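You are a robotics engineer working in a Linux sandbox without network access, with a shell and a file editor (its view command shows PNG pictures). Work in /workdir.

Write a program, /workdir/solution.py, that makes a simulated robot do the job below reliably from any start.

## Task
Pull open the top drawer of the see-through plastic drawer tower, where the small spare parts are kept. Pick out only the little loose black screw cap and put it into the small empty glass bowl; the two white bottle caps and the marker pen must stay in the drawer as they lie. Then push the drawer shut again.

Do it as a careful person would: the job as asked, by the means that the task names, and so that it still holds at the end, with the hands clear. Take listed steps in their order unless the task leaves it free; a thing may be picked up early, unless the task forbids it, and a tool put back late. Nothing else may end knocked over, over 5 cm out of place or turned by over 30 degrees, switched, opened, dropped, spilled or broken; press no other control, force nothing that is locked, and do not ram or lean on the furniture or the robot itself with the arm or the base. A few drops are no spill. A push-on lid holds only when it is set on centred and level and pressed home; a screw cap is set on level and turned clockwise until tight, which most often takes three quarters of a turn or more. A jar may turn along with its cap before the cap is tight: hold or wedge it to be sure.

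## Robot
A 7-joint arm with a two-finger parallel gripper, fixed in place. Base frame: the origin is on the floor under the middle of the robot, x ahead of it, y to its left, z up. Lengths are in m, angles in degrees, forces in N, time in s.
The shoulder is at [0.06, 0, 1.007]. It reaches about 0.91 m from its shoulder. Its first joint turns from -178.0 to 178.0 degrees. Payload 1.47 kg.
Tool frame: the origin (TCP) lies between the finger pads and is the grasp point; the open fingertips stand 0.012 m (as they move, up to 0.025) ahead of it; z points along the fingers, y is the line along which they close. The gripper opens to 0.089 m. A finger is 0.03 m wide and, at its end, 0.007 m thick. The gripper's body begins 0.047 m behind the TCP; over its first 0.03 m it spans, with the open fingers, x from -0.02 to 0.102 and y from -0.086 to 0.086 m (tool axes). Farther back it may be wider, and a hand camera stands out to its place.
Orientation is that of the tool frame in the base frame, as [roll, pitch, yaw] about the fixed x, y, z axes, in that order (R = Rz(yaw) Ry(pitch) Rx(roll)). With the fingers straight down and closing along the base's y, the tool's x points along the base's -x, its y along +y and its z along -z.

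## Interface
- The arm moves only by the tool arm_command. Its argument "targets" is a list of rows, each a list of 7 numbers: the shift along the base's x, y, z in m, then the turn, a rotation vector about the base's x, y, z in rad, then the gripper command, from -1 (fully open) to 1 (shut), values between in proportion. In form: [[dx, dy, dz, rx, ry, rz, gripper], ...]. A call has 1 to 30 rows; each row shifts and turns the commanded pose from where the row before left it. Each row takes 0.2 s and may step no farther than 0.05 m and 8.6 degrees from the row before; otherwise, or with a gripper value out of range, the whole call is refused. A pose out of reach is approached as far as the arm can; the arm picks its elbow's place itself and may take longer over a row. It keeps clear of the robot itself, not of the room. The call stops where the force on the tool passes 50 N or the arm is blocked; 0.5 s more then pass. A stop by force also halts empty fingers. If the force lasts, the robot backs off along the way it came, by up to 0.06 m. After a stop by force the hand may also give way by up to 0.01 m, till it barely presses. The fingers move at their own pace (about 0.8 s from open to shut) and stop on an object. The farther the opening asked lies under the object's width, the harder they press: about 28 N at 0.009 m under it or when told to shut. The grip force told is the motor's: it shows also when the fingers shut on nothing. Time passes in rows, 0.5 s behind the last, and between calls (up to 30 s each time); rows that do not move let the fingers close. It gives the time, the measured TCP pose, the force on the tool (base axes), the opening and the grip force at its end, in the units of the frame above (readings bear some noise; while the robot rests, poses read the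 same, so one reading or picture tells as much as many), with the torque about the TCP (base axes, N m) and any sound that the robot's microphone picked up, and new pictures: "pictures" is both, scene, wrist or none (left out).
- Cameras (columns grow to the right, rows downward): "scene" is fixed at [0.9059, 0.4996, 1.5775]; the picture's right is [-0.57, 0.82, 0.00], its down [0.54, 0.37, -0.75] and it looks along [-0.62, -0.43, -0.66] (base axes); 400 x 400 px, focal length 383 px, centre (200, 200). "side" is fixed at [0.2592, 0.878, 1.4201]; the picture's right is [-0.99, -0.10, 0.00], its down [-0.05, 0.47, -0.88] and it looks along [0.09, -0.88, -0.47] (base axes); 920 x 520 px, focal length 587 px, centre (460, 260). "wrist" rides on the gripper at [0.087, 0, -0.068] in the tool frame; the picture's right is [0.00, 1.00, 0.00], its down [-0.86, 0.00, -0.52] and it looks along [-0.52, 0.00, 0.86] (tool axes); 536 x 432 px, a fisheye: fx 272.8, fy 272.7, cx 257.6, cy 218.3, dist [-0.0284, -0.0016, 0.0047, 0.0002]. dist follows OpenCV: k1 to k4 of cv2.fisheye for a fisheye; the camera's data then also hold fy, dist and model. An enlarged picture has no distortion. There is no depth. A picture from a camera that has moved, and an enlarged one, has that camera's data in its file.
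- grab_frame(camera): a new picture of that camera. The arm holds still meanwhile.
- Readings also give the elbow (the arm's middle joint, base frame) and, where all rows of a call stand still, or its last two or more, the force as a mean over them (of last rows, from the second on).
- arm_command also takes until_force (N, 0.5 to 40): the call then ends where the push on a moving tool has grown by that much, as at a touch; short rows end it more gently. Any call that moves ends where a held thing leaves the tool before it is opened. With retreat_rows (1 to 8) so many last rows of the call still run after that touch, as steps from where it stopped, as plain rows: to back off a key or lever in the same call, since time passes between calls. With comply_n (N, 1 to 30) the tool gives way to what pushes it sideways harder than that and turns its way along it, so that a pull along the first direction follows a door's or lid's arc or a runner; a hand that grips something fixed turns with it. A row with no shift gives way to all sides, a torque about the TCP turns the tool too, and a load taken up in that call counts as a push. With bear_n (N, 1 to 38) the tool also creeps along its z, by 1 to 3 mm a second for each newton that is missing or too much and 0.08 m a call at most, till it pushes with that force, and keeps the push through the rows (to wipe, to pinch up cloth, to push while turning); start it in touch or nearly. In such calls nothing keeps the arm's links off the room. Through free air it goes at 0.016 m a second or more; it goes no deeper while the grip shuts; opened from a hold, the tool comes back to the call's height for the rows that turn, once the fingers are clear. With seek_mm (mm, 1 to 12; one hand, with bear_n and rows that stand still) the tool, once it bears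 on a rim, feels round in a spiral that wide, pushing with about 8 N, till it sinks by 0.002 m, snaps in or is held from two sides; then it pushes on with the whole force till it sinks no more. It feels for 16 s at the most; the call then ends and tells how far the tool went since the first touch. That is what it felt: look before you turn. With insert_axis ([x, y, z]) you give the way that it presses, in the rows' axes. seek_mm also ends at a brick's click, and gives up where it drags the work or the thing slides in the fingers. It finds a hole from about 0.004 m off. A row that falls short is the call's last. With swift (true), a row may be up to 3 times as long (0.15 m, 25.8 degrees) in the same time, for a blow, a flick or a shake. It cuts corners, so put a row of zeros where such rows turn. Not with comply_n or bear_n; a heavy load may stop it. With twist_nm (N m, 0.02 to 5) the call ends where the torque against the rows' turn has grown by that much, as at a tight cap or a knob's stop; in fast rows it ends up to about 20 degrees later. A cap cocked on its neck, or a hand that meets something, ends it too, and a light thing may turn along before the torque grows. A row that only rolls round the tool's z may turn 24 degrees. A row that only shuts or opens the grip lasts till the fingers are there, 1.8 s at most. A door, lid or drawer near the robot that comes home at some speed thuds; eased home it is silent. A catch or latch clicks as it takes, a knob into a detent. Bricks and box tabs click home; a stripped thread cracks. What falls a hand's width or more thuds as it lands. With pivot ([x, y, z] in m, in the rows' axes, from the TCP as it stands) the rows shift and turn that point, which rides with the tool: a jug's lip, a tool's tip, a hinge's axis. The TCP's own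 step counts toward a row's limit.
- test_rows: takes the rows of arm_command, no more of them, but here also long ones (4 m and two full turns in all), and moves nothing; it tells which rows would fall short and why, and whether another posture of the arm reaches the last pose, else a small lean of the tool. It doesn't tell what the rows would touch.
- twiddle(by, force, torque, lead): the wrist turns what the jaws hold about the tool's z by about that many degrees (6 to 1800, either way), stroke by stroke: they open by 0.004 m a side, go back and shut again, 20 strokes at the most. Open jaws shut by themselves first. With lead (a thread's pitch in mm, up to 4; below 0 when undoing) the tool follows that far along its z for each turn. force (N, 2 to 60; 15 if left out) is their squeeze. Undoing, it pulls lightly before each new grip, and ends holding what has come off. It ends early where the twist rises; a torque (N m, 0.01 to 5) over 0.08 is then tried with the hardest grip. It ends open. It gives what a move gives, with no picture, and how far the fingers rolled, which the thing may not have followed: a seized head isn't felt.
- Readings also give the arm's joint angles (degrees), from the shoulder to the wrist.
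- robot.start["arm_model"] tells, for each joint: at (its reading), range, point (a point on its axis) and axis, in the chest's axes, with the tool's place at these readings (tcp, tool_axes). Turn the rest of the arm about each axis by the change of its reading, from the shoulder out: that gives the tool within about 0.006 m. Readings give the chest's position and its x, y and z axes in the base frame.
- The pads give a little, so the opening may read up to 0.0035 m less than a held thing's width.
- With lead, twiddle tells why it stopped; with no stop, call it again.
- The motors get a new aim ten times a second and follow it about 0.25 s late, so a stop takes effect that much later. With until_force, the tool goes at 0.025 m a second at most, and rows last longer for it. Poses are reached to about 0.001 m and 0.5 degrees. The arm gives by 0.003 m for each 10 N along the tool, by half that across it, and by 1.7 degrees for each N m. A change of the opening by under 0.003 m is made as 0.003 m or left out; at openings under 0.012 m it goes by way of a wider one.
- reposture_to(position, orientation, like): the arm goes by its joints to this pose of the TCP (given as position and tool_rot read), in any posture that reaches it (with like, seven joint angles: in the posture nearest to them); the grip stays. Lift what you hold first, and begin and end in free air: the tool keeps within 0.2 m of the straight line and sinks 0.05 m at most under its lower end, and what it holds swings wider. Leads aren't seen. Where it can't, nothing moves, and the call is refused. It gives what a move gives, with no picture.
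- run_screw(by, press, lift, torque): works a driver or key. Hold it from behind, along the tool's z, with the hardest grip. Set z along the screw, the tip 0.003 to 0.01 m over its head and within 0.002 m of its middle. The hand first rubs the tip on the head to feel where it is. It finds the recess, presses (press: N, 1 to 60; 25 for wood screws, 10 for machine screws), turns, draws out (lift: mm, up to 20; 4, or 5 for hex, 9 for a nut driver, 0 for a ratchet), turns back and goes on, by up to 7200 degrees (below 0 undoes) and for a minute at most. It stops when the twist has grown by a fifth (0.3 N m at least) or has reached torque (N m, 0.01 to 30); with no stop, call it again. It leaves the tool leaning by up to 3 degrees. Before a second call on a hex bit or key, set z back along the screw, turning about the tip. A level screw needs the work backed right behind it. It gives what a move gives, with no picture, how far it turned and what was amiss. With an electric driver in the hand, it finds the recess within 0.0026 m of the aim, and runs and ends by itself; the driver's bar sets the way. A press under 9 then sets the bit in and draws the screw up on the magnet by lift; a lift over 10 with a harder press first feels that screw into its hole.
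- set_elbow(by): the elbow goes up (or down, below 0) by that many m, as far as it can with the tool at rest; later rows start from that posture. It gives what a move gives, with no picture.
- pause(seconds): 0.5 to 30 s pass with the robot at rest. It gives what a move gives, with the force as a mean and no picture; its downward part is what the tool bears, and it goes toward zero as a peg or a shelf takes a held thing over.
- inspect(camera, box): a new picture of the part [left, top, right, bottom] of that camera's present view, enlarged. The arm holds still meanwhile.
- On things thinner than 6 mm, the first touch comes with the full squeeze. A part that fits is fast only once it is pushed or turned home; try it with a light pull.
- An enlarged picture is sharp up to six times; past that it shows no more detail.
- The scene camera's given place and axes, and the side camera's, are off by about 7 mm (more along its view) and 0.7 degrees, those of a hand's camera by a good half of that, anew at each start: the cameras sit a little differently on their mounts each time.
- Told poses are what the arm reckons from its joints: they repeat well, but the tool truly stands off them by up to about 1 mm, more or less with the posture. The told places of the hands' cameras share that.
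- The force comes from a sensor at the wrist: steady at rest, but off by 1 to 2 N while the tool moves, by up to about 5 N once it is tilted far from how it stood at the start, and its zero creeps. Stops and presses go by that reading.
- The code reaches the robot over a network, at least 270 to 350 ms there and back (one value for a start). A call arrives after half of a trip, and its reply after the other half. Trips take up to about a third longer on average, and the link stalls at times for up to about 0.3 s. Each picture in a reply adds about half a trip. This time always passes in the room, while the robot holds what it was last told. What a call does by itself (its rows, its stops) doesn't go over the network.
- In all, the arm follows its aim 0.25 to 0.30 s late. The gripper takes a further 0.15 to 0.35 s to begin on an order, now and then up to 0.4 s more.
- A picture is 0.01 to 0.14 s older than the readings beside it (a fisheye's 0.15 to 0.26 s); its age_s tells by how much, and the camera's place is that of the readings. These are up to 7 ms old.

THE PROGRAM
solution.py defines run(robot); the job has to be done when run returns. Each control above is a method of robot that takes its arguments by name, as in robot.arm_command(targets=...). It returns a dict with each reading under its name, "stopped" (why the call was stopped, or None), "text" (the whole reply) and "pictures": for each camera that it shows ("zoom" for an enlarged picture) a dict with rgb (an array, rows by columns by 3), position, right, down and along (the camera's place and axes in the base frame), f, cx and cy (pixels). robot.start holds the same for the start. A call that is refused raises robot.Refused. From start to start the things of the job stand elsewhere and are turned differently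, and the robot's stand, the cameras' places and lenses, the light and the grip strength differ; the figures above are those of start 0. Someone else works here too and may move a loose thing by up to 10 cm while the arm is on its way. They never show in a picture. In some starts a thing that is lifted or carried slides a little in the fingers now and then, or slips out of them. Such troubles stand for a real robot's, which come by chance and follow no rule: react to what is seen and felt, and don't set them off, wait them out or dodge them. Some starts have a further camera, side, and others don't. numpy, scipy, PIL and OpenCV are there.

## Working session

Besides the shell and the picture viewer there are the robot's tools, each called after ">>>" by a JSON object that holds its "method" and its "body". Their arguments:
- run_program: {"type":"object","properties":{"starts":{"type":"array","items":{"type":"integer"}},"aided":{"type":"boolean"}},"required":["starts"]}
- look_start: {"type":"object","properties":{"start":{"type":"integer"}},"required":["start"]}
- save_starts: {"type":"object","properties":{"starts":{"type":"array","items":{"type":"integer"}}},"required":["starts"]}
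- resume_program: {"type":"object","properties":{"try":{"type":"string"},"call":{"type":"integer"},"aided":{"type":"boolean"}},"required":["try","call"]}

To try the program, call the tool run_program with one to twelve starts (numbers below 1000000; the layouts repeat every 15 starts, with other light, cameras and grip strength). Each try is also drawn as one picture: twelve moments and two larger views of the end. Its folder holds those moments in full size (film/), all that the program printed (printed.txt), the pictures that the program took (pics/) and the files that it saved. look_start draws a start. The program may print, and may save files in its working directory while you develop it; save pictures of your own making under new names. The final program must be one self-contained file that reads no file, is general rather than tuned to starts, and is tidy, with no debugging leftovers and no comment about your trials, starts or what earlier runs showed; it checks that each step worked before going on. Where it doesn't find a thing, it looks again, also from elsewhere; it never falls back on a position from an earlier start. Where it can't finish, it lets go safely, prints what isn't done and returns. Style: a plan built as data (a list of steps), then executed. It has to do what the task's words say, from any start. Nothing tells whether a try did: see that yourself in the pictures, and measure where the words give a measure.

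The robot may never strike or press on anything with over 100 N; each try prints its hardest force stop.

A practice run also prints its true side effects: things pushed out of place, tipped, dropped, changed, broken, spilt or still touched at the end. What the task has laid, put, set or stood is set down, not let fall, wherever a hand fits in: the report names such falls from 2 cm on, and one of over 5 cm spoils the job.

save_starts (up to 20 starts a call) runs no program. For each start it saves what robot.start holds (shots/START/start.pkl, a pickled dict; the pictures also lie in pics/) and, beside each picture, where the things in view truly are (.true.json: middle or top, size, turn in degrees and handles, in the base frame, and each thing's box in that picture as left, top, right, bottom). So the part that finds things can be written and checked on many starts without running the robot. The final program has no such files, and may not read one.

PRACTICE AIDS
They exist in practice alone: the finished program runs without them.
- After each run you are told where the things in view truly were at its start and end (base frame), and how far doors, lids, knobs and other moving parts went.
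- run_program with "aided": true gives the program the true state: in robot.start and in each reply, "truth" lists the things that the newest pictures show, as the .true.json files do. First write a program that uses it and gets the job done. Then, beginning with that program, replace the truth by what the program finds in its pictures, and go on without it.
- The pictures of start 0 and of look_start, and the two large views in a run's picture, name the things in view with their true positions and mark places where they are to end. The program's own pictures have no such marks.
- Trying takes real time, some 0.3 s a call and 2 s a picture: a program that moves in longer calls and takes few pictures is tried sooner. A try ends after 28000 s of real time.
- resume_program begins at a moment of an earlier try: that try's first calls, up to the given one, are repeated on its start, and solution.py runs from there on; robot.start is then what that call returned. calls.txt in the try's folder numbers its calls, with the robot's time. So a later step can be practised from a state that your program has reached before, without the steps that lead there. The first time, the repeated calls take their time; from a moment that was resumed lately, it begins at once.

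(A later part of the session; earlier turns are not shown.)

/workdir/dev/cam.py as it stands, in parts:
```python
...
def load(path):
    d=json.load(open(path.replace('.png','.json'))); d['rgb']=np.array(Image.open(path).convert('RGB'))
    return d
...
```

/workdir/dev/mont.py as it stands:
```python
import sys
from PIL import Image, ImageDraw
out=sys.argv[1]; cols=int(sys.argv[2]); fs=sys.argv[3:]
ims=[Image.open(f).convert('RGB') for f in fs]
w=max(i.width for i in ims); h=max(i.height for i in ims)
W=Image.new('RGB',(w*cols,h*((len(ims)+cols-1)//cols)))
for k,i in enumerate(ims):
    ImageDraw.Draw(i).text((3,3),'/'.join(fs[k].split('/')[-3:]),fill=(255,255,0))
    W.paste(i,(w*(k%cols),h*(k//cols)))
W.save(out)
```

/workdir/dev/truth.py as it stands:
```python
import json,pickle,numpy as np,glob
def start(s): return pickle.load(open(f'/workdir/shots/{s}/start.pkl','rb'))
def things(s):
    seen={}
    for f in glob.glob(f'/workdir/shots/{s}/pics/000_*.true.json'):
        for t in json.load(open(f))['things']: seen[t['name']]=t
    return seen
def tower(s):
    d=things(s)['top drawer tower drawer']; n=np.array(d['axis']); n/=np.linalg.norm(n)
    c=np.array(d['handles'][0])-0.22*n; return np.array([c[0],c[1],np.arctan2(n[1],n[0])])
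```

View /tmp/m1.png

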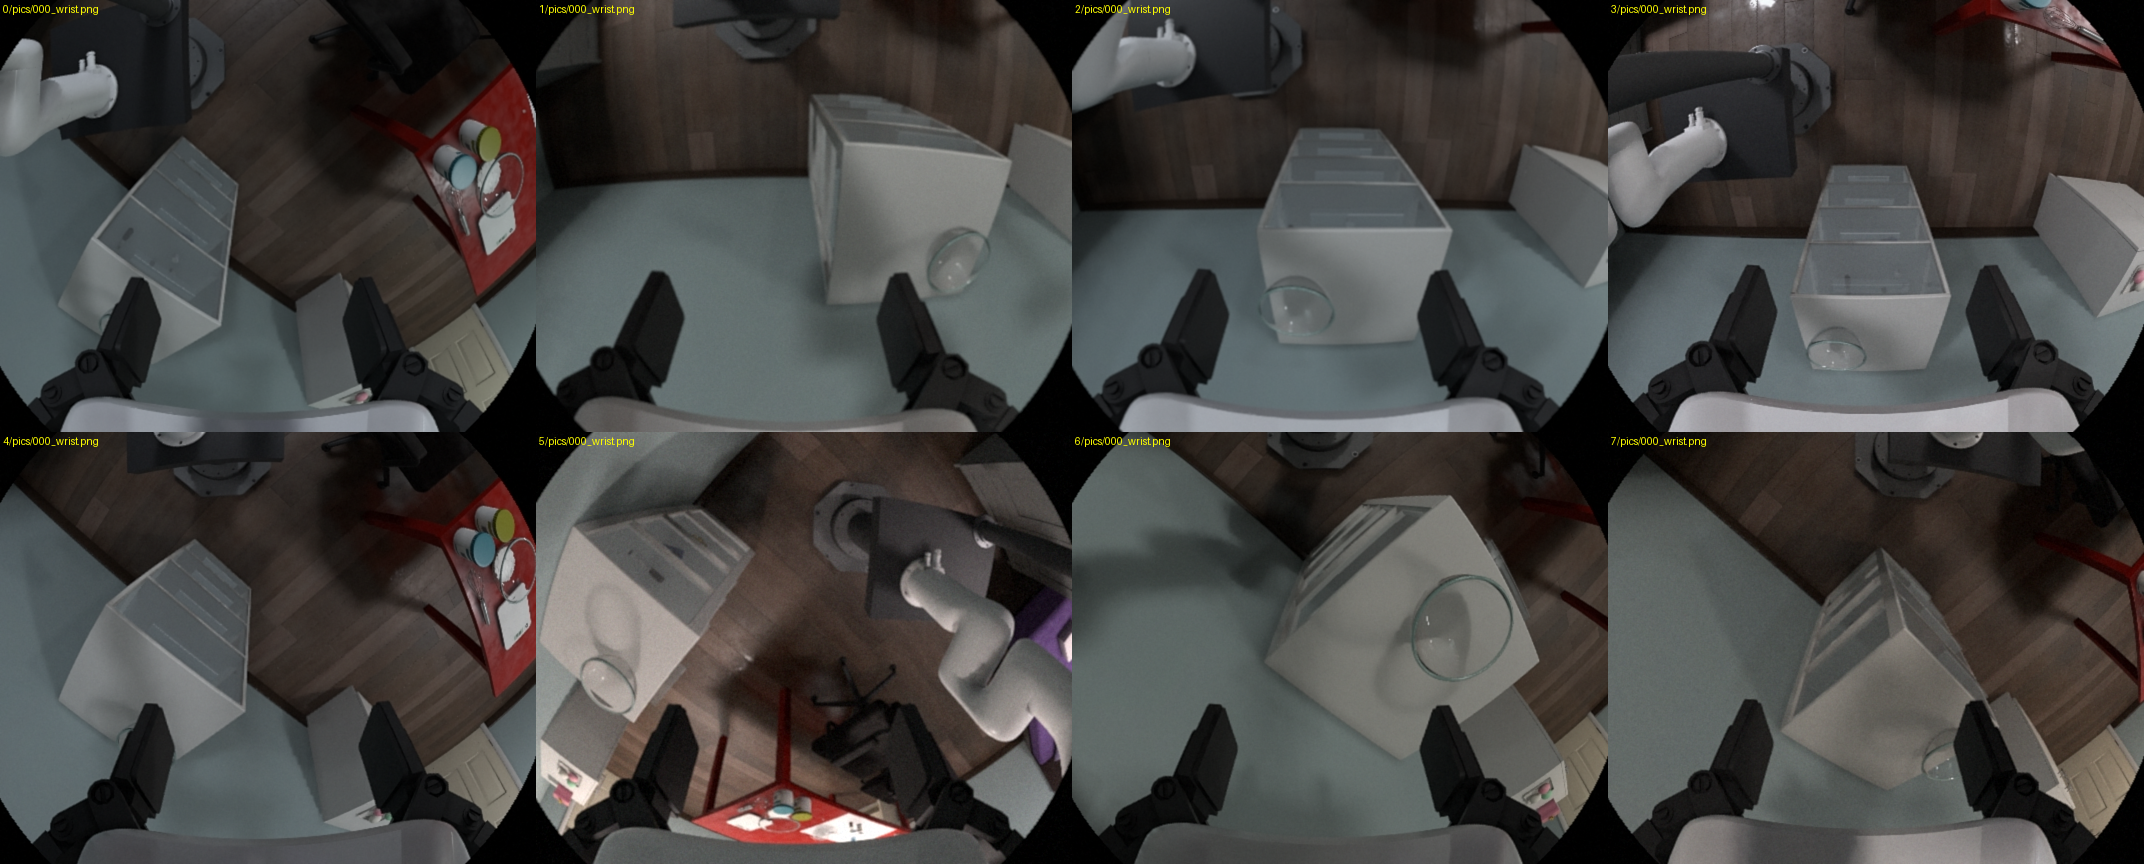

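View /tmp/m2.png

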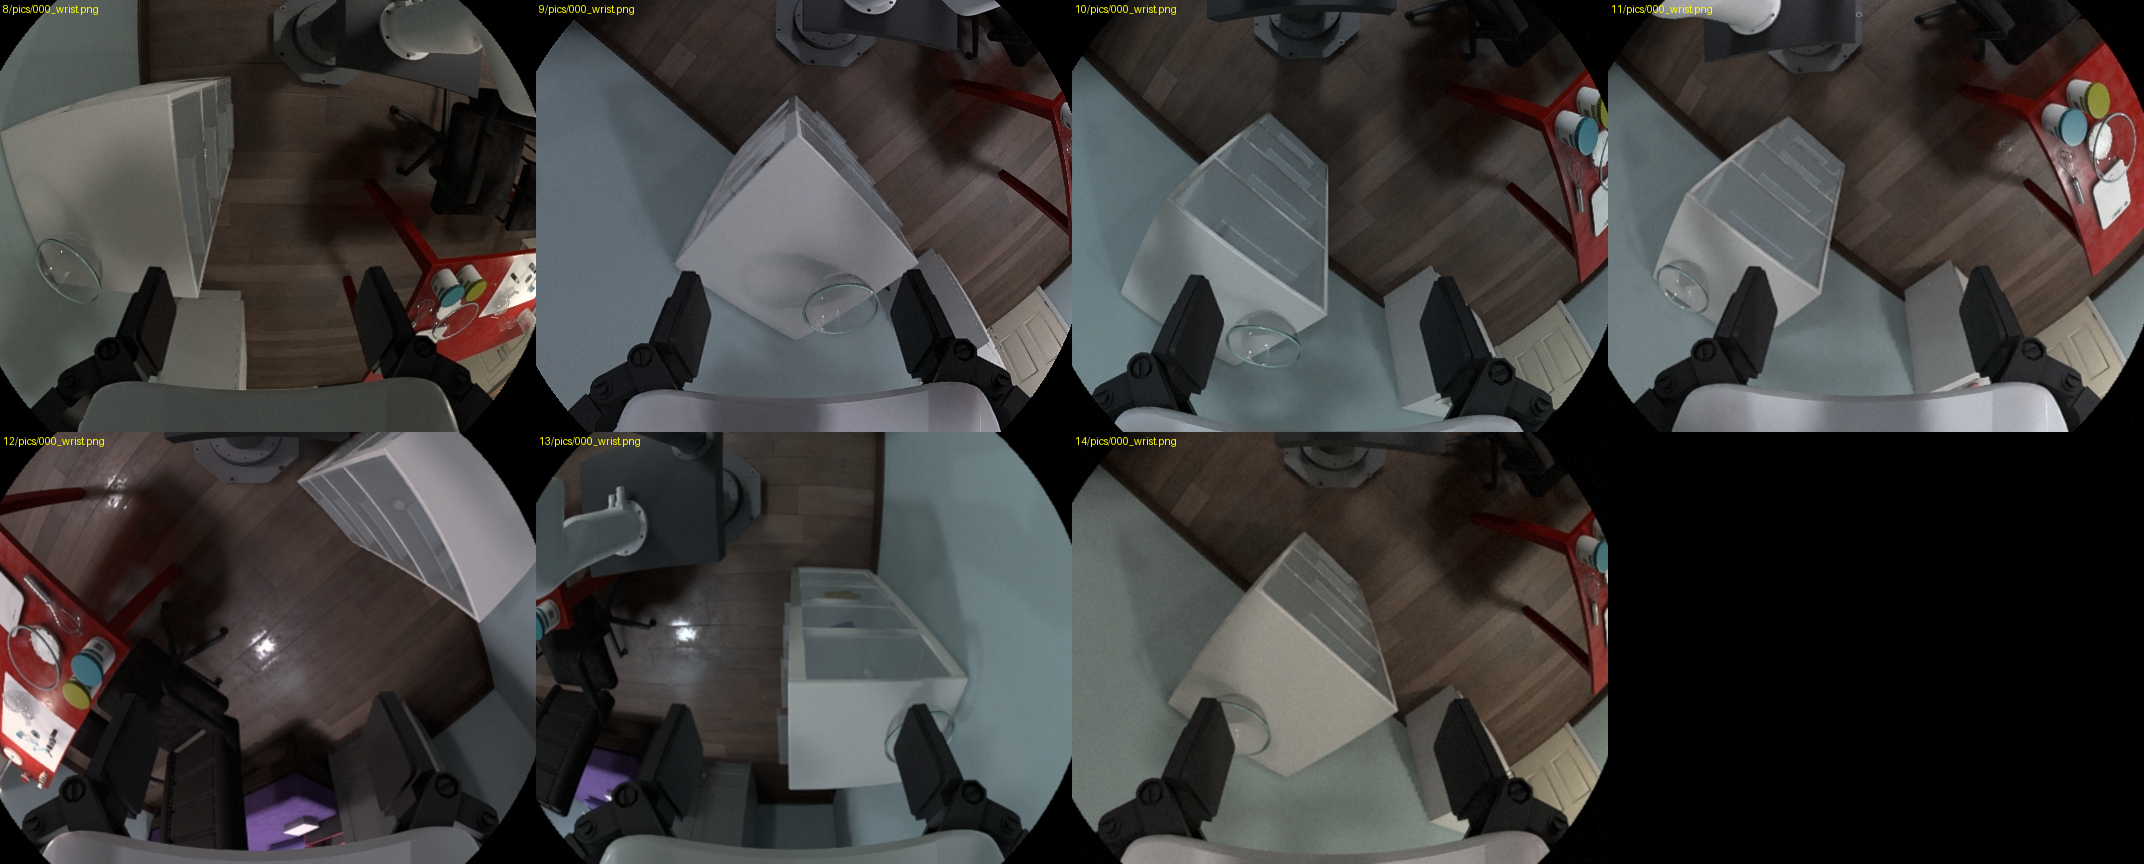

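View /tmp/m3.png

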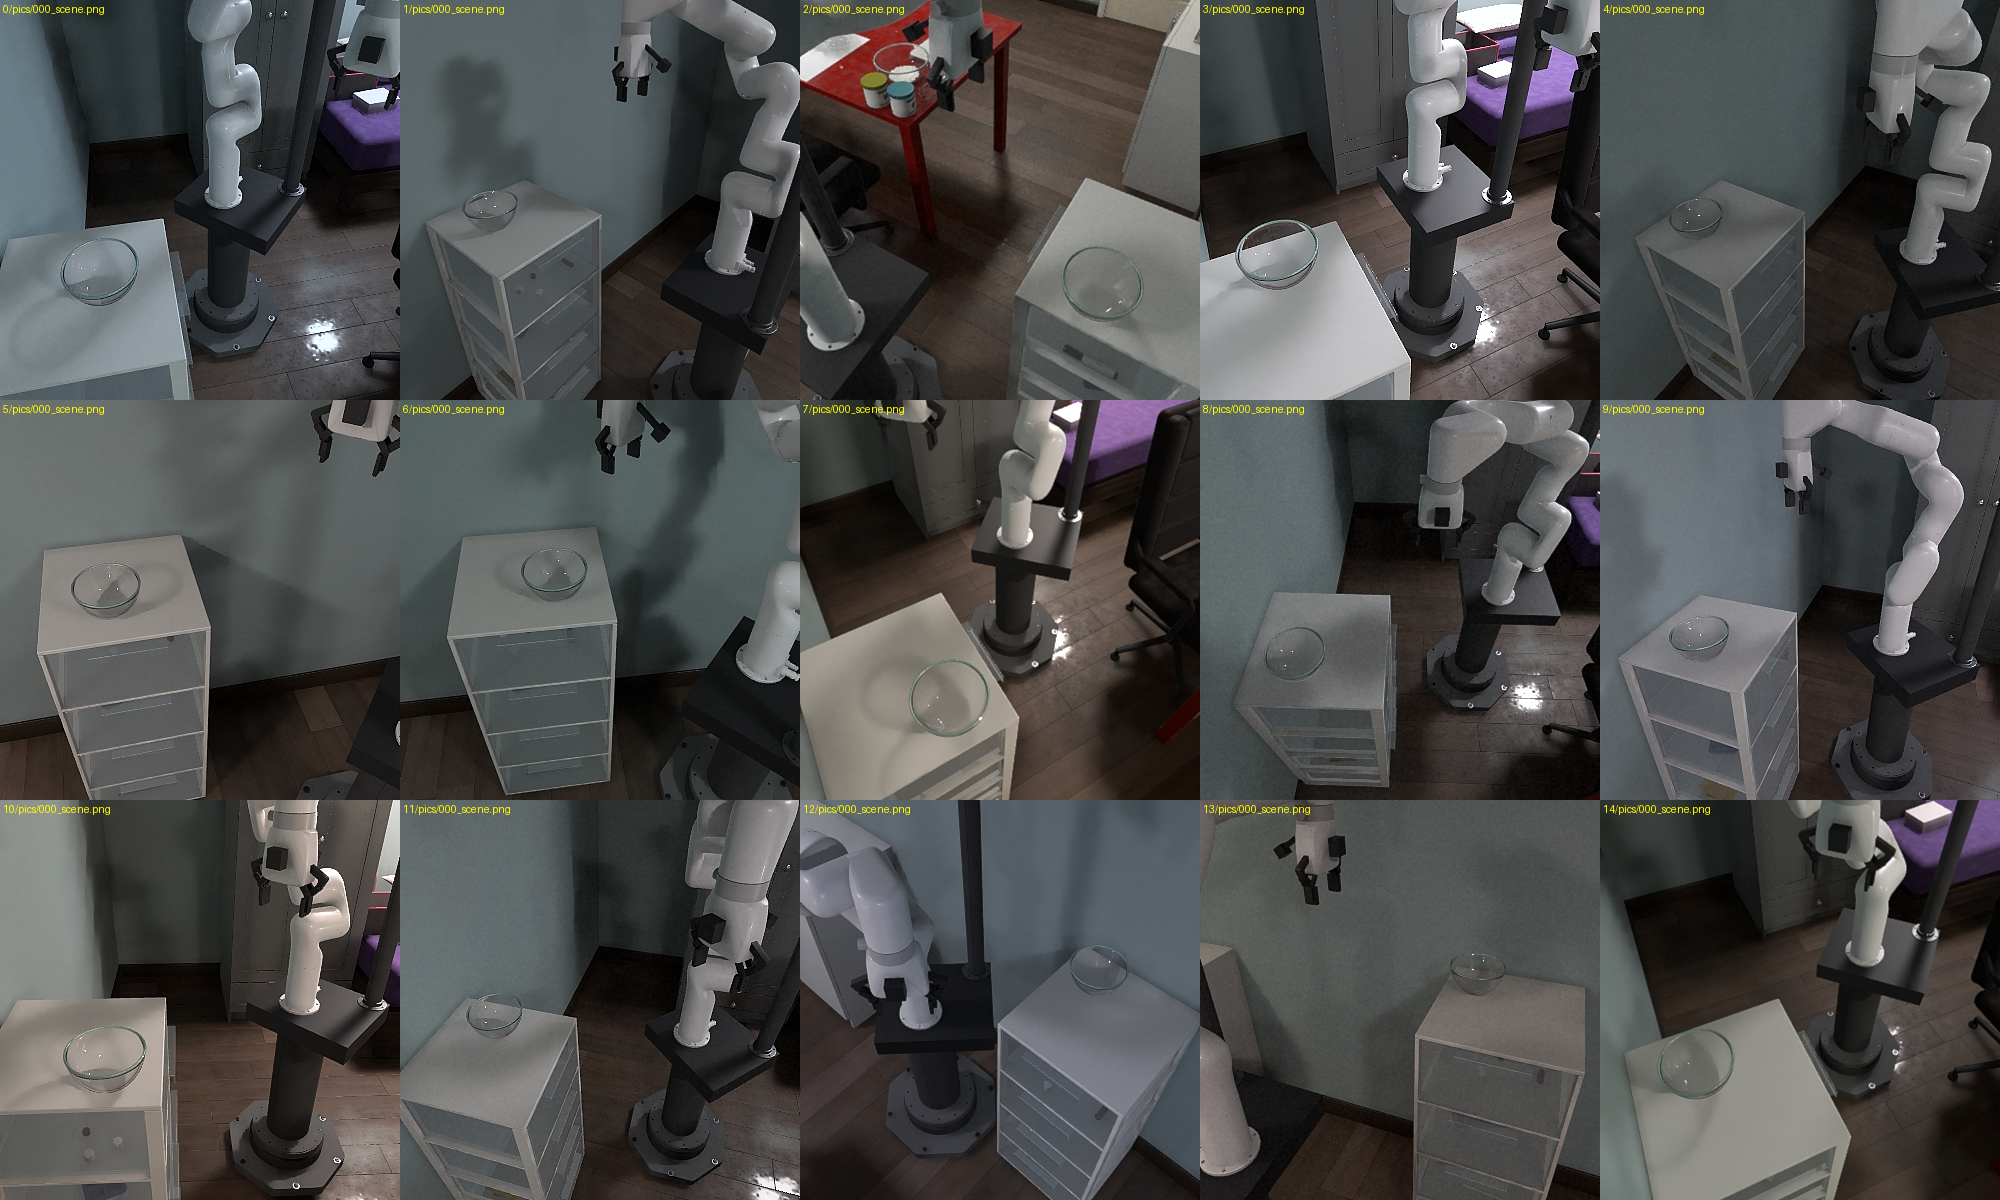

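```bash
cd /workdir && python - <<'E'
import sys; sys.path.insert(0,'dev')
import truth, numpy as np, pickle
for s in range(15):
    t=truth.things(s)
    print(s, truth.tower(s).round(3), [(k[:10],v.get('size')) for k,v in t.items() if 'glass bowl' in k or 'vial' in k or 'tower' in k][:4])
st=truth.start(0)
print({k:(v if k!='rgb' else v.shape) for k,v in st['pictures']['wrist'].items()})
print(list(st.keys()))
from PIL import Image
import glob
for r in ['005_start0','007_start1','006_start2','006_start3','006_start4','007_start5','006_start7']+[f'008_start{i}' for i in range(8,15)]:
    v=pickle.load(open(f'runs/{r}/views.pkl','rb')); print(r,[x['name'] for x in v])
    import os; os.makedirs(f'/tmp/v/{r}',exist_ok=True)
    for x in v: Image.fromarray(x['picture']['rgb']).save(f'/tmp/v/{r}/{x["name"]}.png')
E
python dev/mont.py /tmp/m1.png 4 /tmp/v/008_start8/{front,oblique,handle,drawer,drawer2,hover,low,lifted,bowl,placed,push,end}.png
```

```text
0 [ 0.64  -0.004  2.356] [('top drawer', None), ('vial cap', [0.018, 0.018, 0.012]), ('small glas', [0.156, 0.156, 0.079])]
1 [0.605 0.4   3.142] [('top drawer', None), ('vial cap', [0.018, 0.018, 0.012]), ('small glas', [0.156, 0.156, 0.079])]
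2 [0.605 0.4   3.142] [('top drawer', None), ('small glas', [0.156, 0.156, 0.079])]
3 [0.605 0.4   3.142] [('top drawer', None), ('small glas', [0.156, 0.156, 0.079])]
4 [ 0.711 -0.145  2.356] [('top drawer', None), ('small glas', [0.156, 0.156, 0.079])]
5 [ 0.137 -0.782  0.785] [('top drawer', None), ('small glas', [0.156, 0.156, 0.079])]
6 [0.64  0.208 2.356] [('top drawer', None), ('small glas', [0.156, 0.156, 0.079])]
7 [ 0.746 -0.11   2.356] [('top drawer', None), ('small glas', [0.156, 0.156, 0.079])]
8 [ 0.4   -0.605  1.571] [('top drawer', None), ('small glas', [0.156, 0.156, 0.079])]
9 [ 0.64  -0.145  2.356] [('top drawer', None), ('vial cap', [0.018, 0.018, 0.012]), ('small glas', [0.156, 0.156, 0.079])]
10 [ 0.746 -0.181  2.356] [('top drawer', None), ('vial cap', [0.018, 0.018, 0.012]), ('small glas', [0.156, 0.156, 0.079])]
11 [ 0.711 -0.145  2.356] [('top drawer', None), ('small glas', [0.156, 0.156, 0.079])]
12 [ 0.208  0.499 -0.785] [('top drawer', None), ('small glas', [0.156, 0.156, 0.079])]
13 [ 0.55   0.555 -1.571] [('top drawer', None), ('small glas', [0.156, 0.156, 0.079])]
14 [ 0.711 -0.145  2.356] [('top drawer', None), ('small glas', [0.156, 0.156, 0.079])]
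{'position': array([0.0643, 0.3619, 1.302 ]), 'right': array([0.0011, 1.    , 0.0014]), 'down': array([ 0.8552, -0.0017,  0.5184]), 'along': array([ 5.184e-01,  7.000e-04, -8.552e-01]), 'f': 272.8, 'cx': 257.6, 'cy': 218.3, 'fy': 272.7, 'dist': array([-0.0284, -0.0016,  0.0047,  0.0002]), 'model': 'fisheye', 'age_s': 0.162, 'rgb': (432, 536, 3)}
['stopped', 'text', 'time_s', 'position', 'tool_rot', 'ft_force', 'wrist_torque', 'width', 'finger_force', 'joint angles', 'elbow', 'chest position', 'chest axes', 'pictures', 'arm_model']
005_start0 ['front', 'oblique', 'handle', 'drawer', 'drawer2', 'hover', 'low', 'lifted', 'bowl', 'placed', 'handle', 'end']
007_start1 ['front', 'oblique', 'handle', 'drawer', 'drawer2', 'hover', 'low', 'lifted', 'bowl', 'placed', 'push', 'end']
006_start2 ['front', 'oblique', 'handle', 'drawer', 'drawer2', 'hover', 'low', 'lifted', 'bowl', 'placed', 'handle', 'end']
006_start3 ['front', 'oblique', 'handle', 'drawer', 'drawer2', 'hover', 'low', 'lifted', 'bowl', 'placed', 'handle', 'end']
006_start4 ['front', 'oblique', 'handle', 'drawer', 'drawer2', 'hover', 'low', 'lifted', 'bowl', 'placed', 'handle', 'end']
007_start5 ['front', 'oblique', 'handle', 'drawer', 'drawer2', 'hover', 'low', 'lifted', 'bowl', 'placed', 'push', 'end']
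006_start7 ['front', 'oblique', 'handle', 'drawer', 'drawer2', 'hover', 'low', 'lifted', 'bowl', 'placed', 'handle', 'end']
008_start8 ['front', 'oblique', 'handle', 'drawer', 'drawer2', 'hover', 'low', 'lifted', 'bowl', 'placed', 'push', 'end']
008_start9 ['front', 'oblique', 'handle', 'drawer', 'drawer2', 'hover', 'low', 'lifted', 'bowl', 'placed', 'push', 'end']
008_start10 ['front', 'oblique', 'handle', 'drawer', 'drawer2', 'hover', 'low', 'lifted', 'bowl', 'placed', 'push', 'end']
008_start11 ['front', 'oblique', 'handle', 'drawer', 'drawer2', 'hover', 'low', 'lifted', 'bowl', 'placed', 'push', 'end']
008_start12 ['front', 'oblique', 'handle', 'drawer', 'drawer2', 'hover', 'low', 'lifted', 'bowl', 'placed', 'push', 'end']
008_start13 ['front', 'oblique', 'handle', 'drawer', 'drawer2', 'hover', 'low', 'lifted', 'bowl', 'placed', 'push', 'end']
008_start14 ['front', 'oblique', 'handle', 'drawer', 'drawer2', 'hover', 'low', 'lifted', 'bowl', 'placed', 'push', 'end']
```

View /tmp/m1.png

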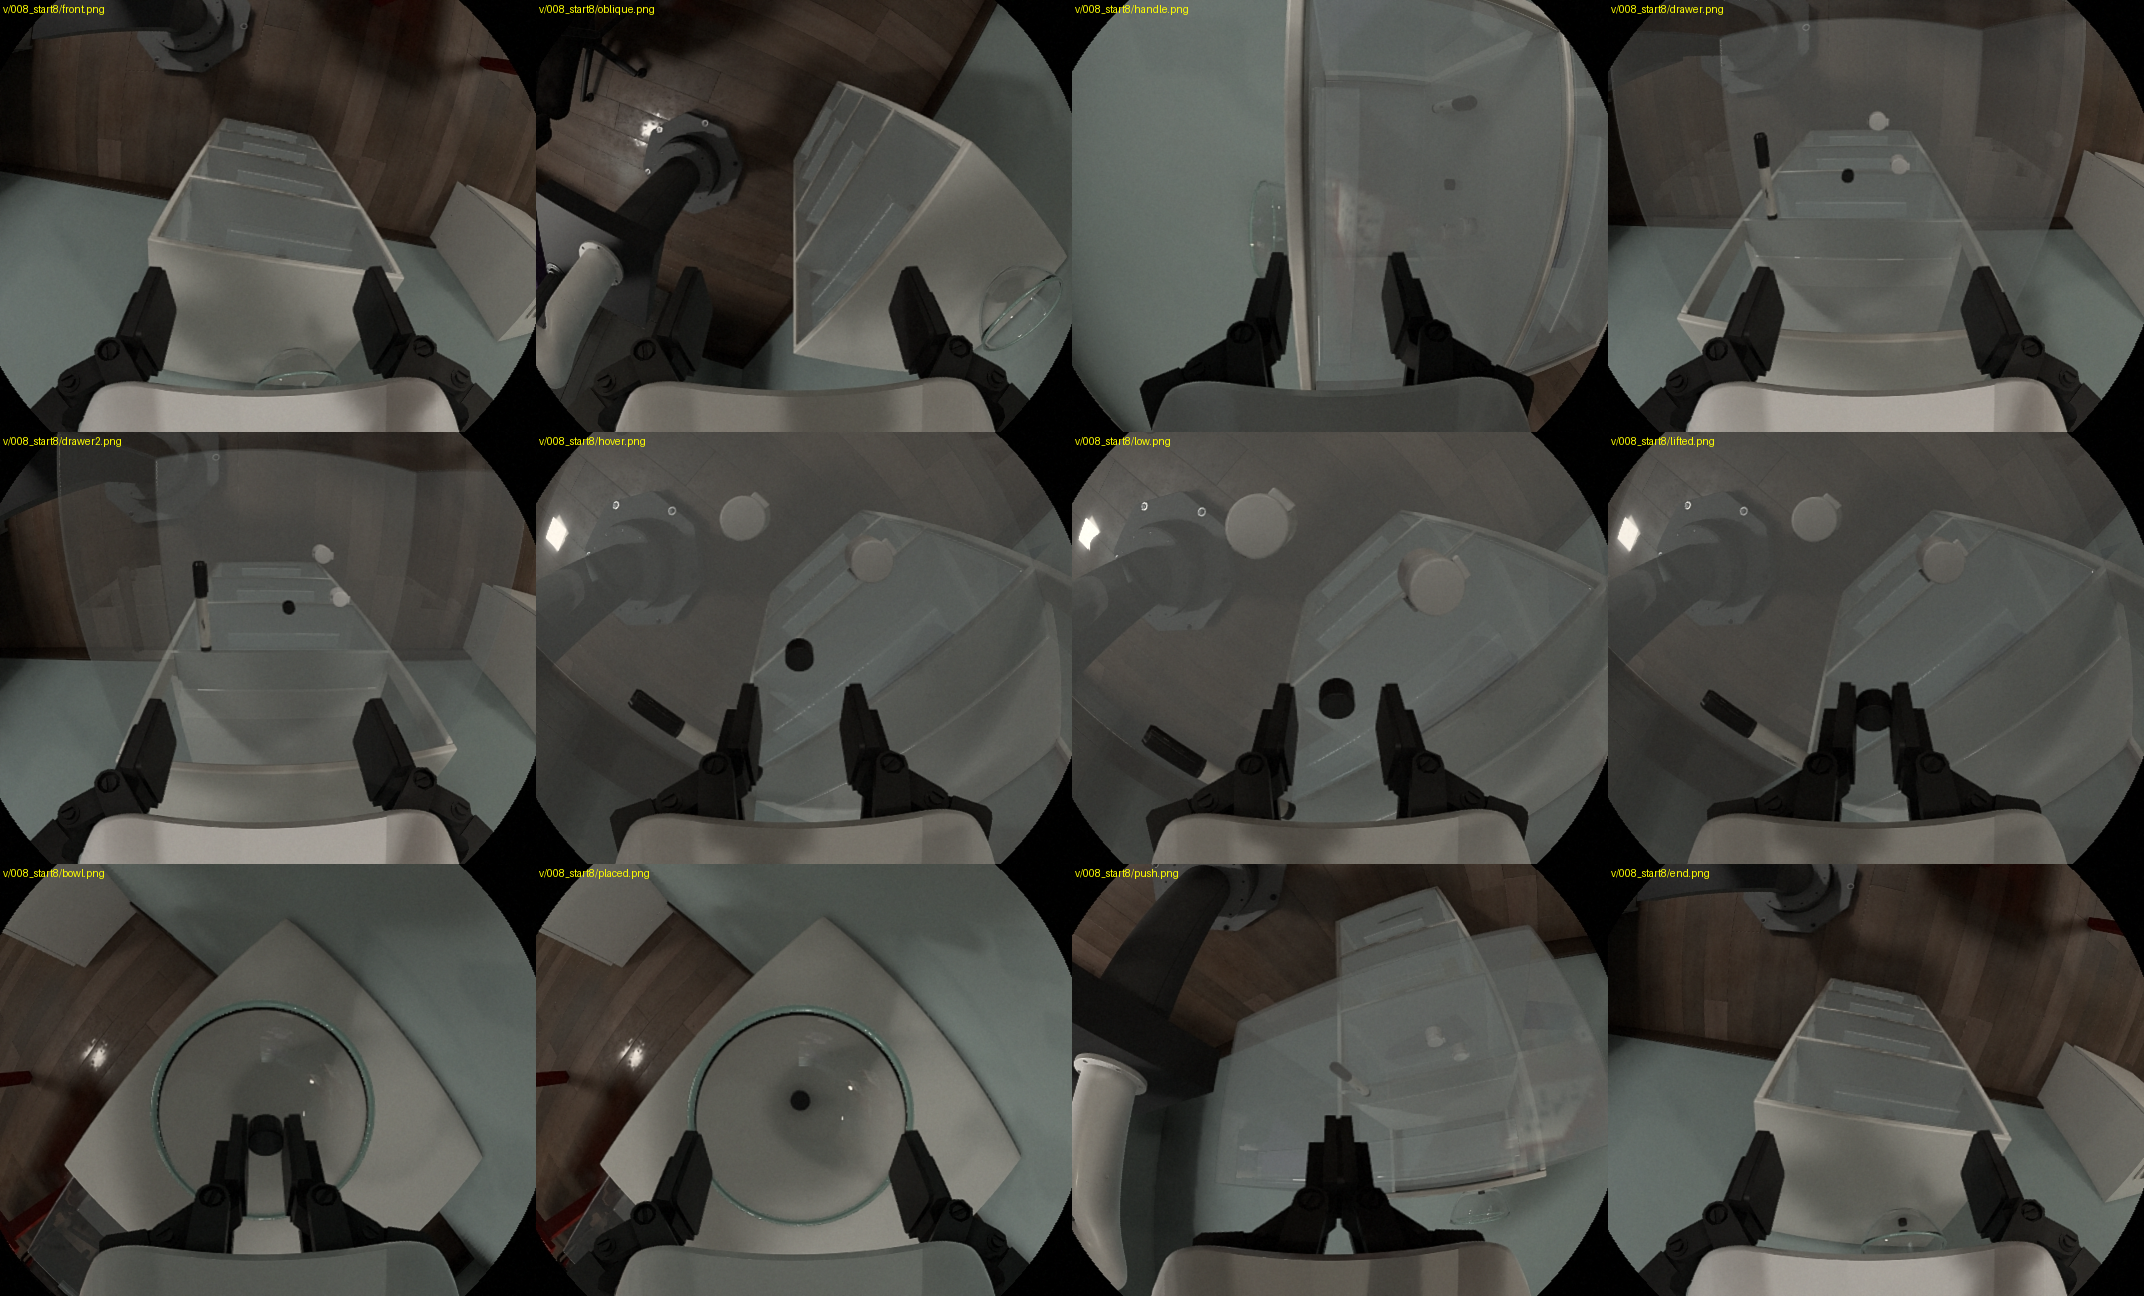

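>>> {"method": "save_starts", "body": {"starts": [15,16,17,18,19,20,21,22,23,24,25,26,27,28,29,30,31,32,33,34]}}

```text
shots/15: start.pkl, pics/000_scene.true.json, pics/000_wrist.true.json, pics/000_side.true.json
shots/16: start.pkl, pics/000_scene.true.json, pics/000_wrist.true.json, pics/000_side.true.json
shots/17: start.pkl, pics/000_scene.true.json, pics/000_wrist.true.json, pics/000_side.true.json
shots/18: start.pkl, pics/000_scene.true.json, pics/000_wrist.true.json, pics/000_side.true.json
shots/19: start.pkl, pics/000_scene.true.json, pics/000_wrist.true.json, pics/000_side.true.json
shots/20: start.pkl, pics/000_scene.true.json, pics/000_wrist.true.json, pics/000_side.true.json
shots/21: start.pkl, pics/000_scene.true.json, pics/000_wrist.true.json, pics/000_side.true.json
shots/22: start.pkl, pics/000_scene.true.json, pics/000_wrist.true.json, pics/000_side.true.json
shots/23: start.pkl, pics/000_scene.true.json, pics/000_wrist.true.json, pics/000_side.true.json
shots/24: start.pkl, pics/000_scene.true.json, pics/000_wrist.true.json, pics/000_side.true.json
shots/25: start.pkl, pics/000_scene.true.json, pics/000_wrist.true.json, pics/000_side.true.json
shots/26: start.pkl, pics/000_scene.true.json, pics/000_wrist.true.json, pics/000_side.true.json
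shots/27: start.pkl, pics/000_scene.true.json, pics/000_wrist.true.json, pics/000_side.true.json
shots/28: start.pkl, pics/000_scene.true.json, pics/000_wrist.true.json, pics/000_side.true.json
shots/29: start.pkl, pics/000_scene.true.json, pics/000_wrist.true.json, pics/000_side.true.json
shots/30: start.pkl, pics/000_scene.true.json, pics/000_wrist.true.json, pics/000_side.true.json
shots/31: start.pkl, pics/000_scene.true.json, pics/000_wrist.true.json, pics/000_side.true.json
shots/32: start.pkl, pics/000_scene.true.json, pics/000_wrist.true.json, pics/000_side.true.json
shots/33: start.pkl, pics/000_scene.true.json, pics/000_wrist.true.json, pics/000_side.true.json
shots/34: start.pkl, pics/000_scene.true.json, pics/000_wrist.true.json, pics/000_side.true.json
```

>>> {"method": "save_starts", "body": {"starts": [35,36,37,38,39,40,41,42,43,44,45,46,47,48,49,50,51,52,53,54]}}

```text
shots/35: start.pkl, pics/000_scene.true.json, pics/000_wrist.true.json, pics/000_side.true.json
shots/36: start.pkl, pics/000_scene.true.json, pics/000_wrist.true.json, pics/000_side.true.json
shots/37: start.pkl, pics/000_scene.true.json, pics/000_wrist.true.json, pics/000_side.true.json
shots/38: start.pkl, pics/000_scene.true.json, pics/000_wrist.true.json, pics/000_side.true.json
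shots/39: start.pkl, pics/000_scene.true.json, pics/000_wrist.true.json, pics/000_side.true.json
shots/40: start.pkl, pics/000_scene.true.json, pics/000_wrist.true.json, pics/000_side.true.json
shots/41: start.pkl, pics/000_scene.true.json, pics/000_wrist.true.json, pics/000_side.true.json
shots/42: start.pkl, pics/000_scene.true.json, pics/000_wrist.true.json, pics/000_side.true.json
shots/43: start.pkl, pics/000_scene.true.json, pics/000_wrist.true.json, pics/000_side.true.json
shots/44: start.pkl, pics/000_scene.true.json, pics/000_wrist.true.json, pics/000_side.true.json
shots/45: start.pkl, pics/000_scene.true.json, pics/000_wrist.true.json, pics/000_side.true.json
shots/46: start.pkl, pics/000_scene.true.json, pics/000_wrist.true.json, pics/000_side.true.json
shots/47: start.pkl, pics/000_scene.true.json, pics/000_wrist.true.json, pics/000_side.true.json
shots/48: start.pkl, pics/000_scene.true.json, pics/000_wrist.true.json, pics/000_side.true.json
shots/49: start.pkl, pics/000_scene.true.json, pics/000_wrist.true.json, pics/000_side.true.json
shots/50: start.pkl, pics/000_scene.true.json, pics/000_wrist.true.json, pics/000_side.true.json
shots/51: start.pkl, pics/000_scene.true.json, pics/000_wrist.true.json, pics/000_side.true.json
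shots/52: start.pkl, pics/000_scene.true.json, pics/000_wrist.true.json, pics/000_side.true.json
shots/53: start.pkl, pics/000_scene.true.json, pics/000_wrist.true.json, pics/000_side.true.json
shots/54: start.pkl, pics/000_scene.true.json, pics/000_wrist.true.json, pics/000_side.true.json
```

```bash
cd /workdir && python - <<'E'
import sys; sys.path.insert(0,'dev')
import truth, numpy as np, pickle
for s in range(55):
    try:
        t=truth.things(s); st=truth.start(s)
        b=[v for k,v in t.items() if 'glass bowl' in k]
        print(s, s%15, truth.tower(s).round(3), b[0]['centre'] if b else None, st['position'], st['tool_rot'], st['joint angles'], np.round(st['pictures']['scene']['position'],2))
    except Exception as e: print(s,'ERR',e)
E
python dev/mont.py /tmp/m1.png 4 shots/{15,16,17,18,19,20,21,22,23,24,25,26,27,28,29}/pics/000_wrist.png
```

```text
0 0 [ 0.64  -0.004  2.356] [0.609, 0.036, 0.92] [0.1501, 0.3618, 1.2356] [179.9, 0.0, 179.9] [74.3, -11.4, 1.4, 83.8, 0.3, 107.6, -104.2] [0.91 0.5  1.58]
1 1 [0.605 0.4   3.142] [0.616, 0.465, 0.92] [0.3746, 0.1152, 1.2468] [-180.0, 0.0, 179.9] [85.2, -26.8, -40.1, 85.9, -18.6, 114.1, -139.4] [-0.19  0.9   1.46]
2 2 [0.605 0.4   3.142] [0.557, 0.279, 0.92] [0.2131, 0.3401, 1.2338] [180.0, 0.2, -179.9] [64.6, -11.6, 1.0, 84.3, 0.0, 107.2, -114.4] [ 0.59 -0.19  1.7 ]
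3 3 [0.605 0.4   3.142] [0.557, 0.312, 0.92] [0.0131, 0.3913, 1.2414] [-180.0, 0.0, 179.9] [97.2, -6.5, -0.3, 77.6, -0.1, 108.8, -83.0] [0.6  0.93 1.56]
4 4 [ 0.711 -0.145  2.356] [0.782, -0.115, 0.92] [0.3561, 0.1621, 1.2676] [-179.9, 0.0, 180.0] [54.4, -15.0, -18.6, 79.9, -5.3, 114.3, -145.8] [0.63 0.71 1.58]
5 5 [ 0.137 -0.782  0.785] [0.222, -0.738, 0.92] [-0.0186, -0.32, 1.2709] [-180.0, 0.0, -180.0] [-102.6, -15.0, -0.9, 80.1, -0.3, 114.8, 76.5] [ 0.77 -0.13  1.62]
6 6 [0.64  0.208 2.356] [0.54, 0.224, 0.92] [0.4834, 0.0437, 1.1787] [180.0, 0.1, -179.9] [104.7, -36.1, -63.6, 86.5, -33.8, 108.1, -145.5] [-0.03  0.79  1.62]
7 7 [ 0.746 -0.11   2.356] [0.765, 0.028, 0.92] [0.3494, -0.1771, 1.2301] [179.9, 0.0, -179.9] [-36.8, -18.1, 3.8, 90.8, 1.3, 107.3, 147.1] [1.05 0.2  1.67]
8 8 [ 0.4   -0.605  1.571] [0.479, -0.644, 0.92] [0.2711, -0.2831, 1.1713] [180.0, 0.0, 180.0] [-53.0, -20.5, -0.2, 103.5, -0.1, 97.0, 126.8] [ 0.94 -0.36  1.71]
9 9 [ 0.64  -0.145  2.356] [0.692, -0.054, 0.92] [0.3558, -0.1496, 1.2356] [-179.9, -0.1, 180.0] [-38.2, -19.2, 7.9, 90.6, 2.6, 108.4, 150.1] [0.75 0.72 1.46]
10 10 [ 0.746 -0.181  2.356] [0.767, -0.032, 0.92] [0.3805, 0.0937, 1.1784] [180.0, 0.0, 180.0] [67.0, -30.6, -32.7, 104.0, -16.3, 101.9, -145.3] [1.12 0.53 1.48]
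11 11 [ 0.711 -0.145  2.356] [0.659, -0.212, 0.92] [0.322, 0.2399, 1.2491] [180.0, 0.0, 179.9] [45.0, -13.0, -1.9, 82.6, -0.5, 110.4, -137.0] [0.76 0.57 1.6 ]
12 12 [ 0.208  0.499 -0.785] [0.09, 0.498, 0.92] [0.3892, 0.0412, 1.1989] [180.0, 0.0, 180.0] [78.5, -37.1, -40.7, 98.5, -24.7, 109.6, -144.7] [0.95 0.18 1.91]
13 13 [ 0.55   0.555 -1.571] [0.448, 0.623, 0.92] [0.134, 0.3674, 1.208] [-179.9, 0.0, -179.8] [77.4, -13.6, 1.0, 90.9, 0.2, 102.8, -101.8] [ 0.62 -0.4   1.48]
14 14 [ 0.711 -0.145  2.356] [0.699, -0.211, 0.92] [0.3807, -0.0172, 1.2393] [180.0, 0.0, -180.0] [78.0, -38.0, -41.4, 88.8, -27.6, 118.5, -150.8] [1.   0.13 1.67]
15 0 [ 0.64  -0.004  2.356] [0.609, 0.036, 0.92] [0.3513, 0.151, 1.244] [180.0, 0.0, 179.9] [75.9, -23.7, -31.2, 88.2, -12.9, 111.8, -137.9] [-0.29  0.71  1.78]
16 1 [0.605 0.4   3.142] [0.616, 0.465, 0.92] [0.3418, 0.3125, 1.1864] [-179.9, 0.0, 180.0] [47.1, -6.6, 0.9, 87.7, 0.0, 98.9, -132.1] [ 0.65 -0.06  1.66]
17 2 [0.605 0.4   3.142] [0.557, 0.279, 0.92] [0.1963, 0.3101, 1.2359] [-180.0, 0.0, 179.9] [65.3, -17.6, 0.7, 89.4, 0.2, 108.2, -113.9] [ 0.57 -0.2   1.7 ]
18 3 [0.605 0.4   3.142] [0.557, 0.312, 0.92] [0.3782, 0.0189, 1.2678] [180.0, 0.0, 180.0] [82.7, -32.2, -42.2, 81.0, -24.8, 121.6, -148.4] [-0.32  0.54  1.62]
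19 4 [ 0.711 -0.145  2.356] [0.782, -0.115, 0.92] [0.2837, 0.2682, 1.2551] [-180.0, 0.0, 180.0] [49.3, -13.5, 0.7, 82.0, 0.2, 111.4, -130.0] [-0.27  1.64  2.18]
20 5 [ 0.137 -0.782  0.785] [0.222, -0.738, 0.92] [0.0955, -0.3763, 1.2098] [180.0, 0.0, 180.0] [-83.5, -13.0, -0.8, 90.0, -0.2, 102.9, 95.6] [ 0.99 -0.3   1.46]
21 6 [0.64  0.208 2.356] [0.54, 0.224, 0.92] [0.3781, 0.0426, 1.2341] [179.9, 0.0, -180.0] [68.2, -30.0, -35.7, 91.5, -18.3, 112.5, -150.9] [-0.25  0.77  1.42]
22 7 [ 0.746 -0.11   2.356] [0.765, 0.028, 0.92] [0.3851, 0.0022, 1.1746] [179.8, -0.1, 180.0] [76.8, -44.4, -41.1, 104.5, -29.0, 109.4, -145.5] [0.92 0.59 1.63]
23 8 [ 0.4   -0.605  1.571] [0.479, -0.644, 0.92] [0.2996, -0.295, 1.1848] [180.0, 0.0, -180.0] [-31.0, -15.3, -15.8, 96.0, -4.2, 98.8, 133.2] [0.89 0.13 1.57]
24 9 [ 0.64  -0.145  2.356] [0.692, -0.054, 0.92] [0.3452, -0.1849, 1.2626] [180.0, 0.0, 180.0] [-36.2, -14.2, 2.4, 81.1, 0.7, 113.1, 146.3] [0.77 0.52 1.64]
25 10 [ 0.746 -0.181  2.356] [0.767, -0.032, 0.92] [0.2899, 0.3197, 1.2302] [-180.0, 0.0, 180.0] [53.6, -7.8, 0.6, 81.1, 0.1, 106.7, -125.8] [0.79 0.68 1.59]
26 11 [ 0.711 -0.145  2.356] [0.659, -0.212, 0.92] [0.2642, 0.2532, 1.21] [-180.0, 0.0, 180.0] [50.2, -22.6, 0.6, 98.4, 0.3, 104.2, -129.2] [0.72 0.68 1.5 ]
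27 12 [ 0.208  0.499 -0.785] [0.091, 0.498, 0.92] [0.3806, 0.092, 1.2109] [-180.0, 0.1, 179.9] [73.7, -29.6, -35.8, 96.1, -17.7, 107.7, -143.9] [0.72 0.42 1.64]
28 13 [ 0.55   0.555 -1.571] [0.448, 0.623, 0.92] [0.2864, 0.227, 1.2613] [-180.0, 0.0, 180.0] [45.0, -17.9, 0.1, 84.7, 0.0, 113.2, -135.0] [ 0.99 -0.14  1.48]
29 14 [ 0.711 -0.145  2.356] [0.699, -0.211, 0.92] [0.3183, 0.0384, 1.2339] [-180.0, 0.0, -180.0] [71.4, -41.3, -28.5, 98.4, -20.9, 117.7, -140.8] [0.9  0.33 1.67]
30 0 [ 0.64  -0.004  2.356] [0.609, 0.036, 0.92] [0.368, 0.0772, 1.2639] [-179.9, 0.0, 180.0] [71.0, -24.9, -34.6, 83.5, -15.6, 116.6, -148.1] [0.91 0.68 1.4 ]
31 1 [0.605 0.4   3.142] [0.616, 0.465, 0.92] [0.1812, 0.3474, 1.2533] [179.9, 0.0, -179.9] [70.0, -10.2, 0.6, 79.2, 0.2, 110.9, -109.4] [ 0.62 -0.02  1.69]
32 2 [0.605 0.4   3.142] [0.557, 0.279, 0.92] [0.3763, 0.2883, 1.2122] [179.9, 0.1, 179.9] [42.3, -3.0, 0.1, 79.3, 0.0, 103.6, -137.5] [-0.02  0.76  1.68]
33 3 [0.605 0.4   3.142] [0.557, 0.312, 0.92] [0.2823, 0.3664, 1.2059] [180.0, 0.0, -180.0] [57.6, -3.4, 1.1, 80.9, 0.1, 102.5, -121.3] [-0.03  0.97  1.51]
34 4 [ 0.711 -0.145  2.356] [0.782, -0.115, 0.92] [0.3429, -0.1891, 1.2589] [180.0, 0.0, -180.0] [-36.3, -14.6, 1.8, 82.2, 0.5, 112.4, 145.7] [0.93 0.51 1.61]
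35 5 [ 0.137 -0.782  0.785] [0.222, -0.738, 0.92] [0.2823, -0.2715, 1.1984] [-180.0, 0.0, 180.0] [-31.9, -19.7, -13.6, 97.4, -4.7, 101.7, 134.3] [0.83 0.31 1.7 ]
36 6 [0.64  0.208 2.356] [0.54, 0.224, 0.92] [0.0641, 0.3808, 1.2429] [180.0, 0.0, -180.0] [87.8, -9.0, 1.4, 79.9, 0.2, 109.0, -90.8] [0.21 0.86 1.65]
37 7 [ 0.746 -0.11   2.356] [0.765, 0.028, 0.92] [0.3272, -0.1883, 1.2016] [-180.0, 0.0, -180.0] [-34.3, -23.0, -0.6, 100.2, -0.2, 102.7, 145.1] [0.94 0.3  1.71]
38 8 [ 0.4   -0.605  1.571] [0.479, -0.644, 0.92] [0.1905, -0.3042, 1.2582] [-180.0, 0.0, -180.0] [-66.6, -16.4, -0.2, 84.1, 0.0, 112.3, 113.2] [ 1.04 -0.06  1.55]
39 9 [ 0.64  -0.145  2.356] [0.692, -0.054, 0.92] [0.3221, 0.2226, 1.238] [180.0, 0.0, 180.0] [43.7, -16.5, -2.5, 88.0, -0.7, 108.4, -138.9] [-0.04  0.65  1.43]
40 10 [ 0.746 -0.181  2.356] [0.767, -0.032, 0.92] [0.4365, -0.167, 1.2243] [-180.0, 0.0, 179.9] [-30.6, -5.0, 6.1, 79.2, 0.6, 105.7, 155.7] [1.22 0.35 1.45]
41 11 [ 0.711 -0.145  2.356] [0.659, -0.212, 0.92] [0.3695, -0.13, 1.249] [180.0, 0.0, 180.0] [-40.4, -17.2, 12.5, 86.0, 3.9, 110.8, 153.0] [0.99 0.47 1.53]
42 12 [ 0.208  0.499 -0.785] [0.091, 0.498, 0.92] [0.3039, 0.1004, 1.1829] [-180.0, 0.1, -179.8] [61.7, -40.1, -20.7, 111.8, -13.7, 105.9, -138.4] [0.77 0.23 1.62]
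43 13 [ 0.55   0.555 -1.571] [0.448, 0.623, 0.92] [0.2035, 0.3311, 1.2553] [-180.0, 0.0, 179.9] [64.5, -11.2, 1.6, 79.8, 0.3, 111.4, -113.7] [ 0.95 -0.01  1.59]
44 14 [ 0.711 -0.145  2.356] [0.699, -0.211, 0.92] [0.3411, -0.2447, 1.1891] [-180.0, 0.0, 179.9] [-33.3, -15.8, -6.0, 96.2, -1.7, 99.5, 140.7] [0.52 0.71 1.46]
45 0 [ 0.64  -0.004  2.356] [0.609, 0.036, 0.92] [0.3032, 0.104, 1.2658] [180.0, 0.0, 179.9] [64.7, -30.6, -21.3, 90.2, -12.1, 118.1, -139.6] [0.98 0.25 1.59]
46 1 [0.605 0.4   3.142] [0.616, 0.465, 0.92] [-0.0292, 0.3906, 1.2307] [180.0, 0.0, 179.9] [102.4, -6.4, 0.4, 79.6, 0.0, 106.8, -77.1] [ 0.45 -0.32  1.46]
47 2 [0.605 0.4   3.142] [0.557, 0.279, 0.92] [0.3103, 0.3434, 1.1727] [180.0, 0.0, 179.9] [53.7, -6.8, 0.3, 90.4, 0.0, 96.4, -126.0] [ 0.55 -0.28  1.65]
48 3 [0.605 0.4   3.142] [0.557, 0.312, 0.92] [0.3641, 0.0351, 1.2604] [180.0, 0.0, 179.9] [82.7, -34.7, -38.7, 85.2, -24.5, 120.8, -143.7] [ 0.56 -0.43  1.56]
49 4 [ 0.711 -0.145  2.356] [0.782, -0.115, 0.92] [0.3901, 0.0344, 1.1883] [180.0, 0.0, -180.0] [70.0, -35.0, -38.3, 101.4, -21.8, 106.3, -149.3] [1.13 0.55 1.41]
50 5 [ 0.137 -0.782  0.785] [0.222, -0.738, 0.92] [-0.0055, -0.3203, 1.2546] [-180.0, 0.0, -180.0] [-101.4, -17.5, -0.1, 85.7, -0.1, 111.8, 78.5] [0.68 0.14 1.47]
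51 6 [0.64  0.208 2.356] [0.54, 0.224, 0.92] [0.2664, 0.2994, 1.2547] [180.0, 0.0, 180.0] [51.1, -10.8, 3.5, 79.4, 0.7, 111.3, -125.2] [0.8  0.9  1.46]
52 7 [ 0.746 -0.11   2.356] [0.765, 0.028, 0.92] [0.3505, 0.0703, 1.2227] [-179.9, -0.2, -179.9] [87.3, -41.0, -36.3, 96.4, -25.6, 116.3, -133.7] [0.12 0.77 1.44]
53 8 [ 0.4   -0.605  1.571] [0.479, -0.644, 0.92] [0.0702, -0.3851, 1.2421] [179.8, 0.0, -179.9] [-80.8, -8.0, -6.5, 79.0, -1.0, 109.2, 92.4] [0.56 0.73 1.64]
54 9 [ 0.64  -0.145  2.356] [0.692, -0.054, 0.92] [0.3618, 0.0425, 1.2061] [179.8, -0.1, 180.0] [83.7, -43.5, -37.5, 99.8, -27.3, 114.4, -137.5] [-0.01  0.69  1.4 ]
```

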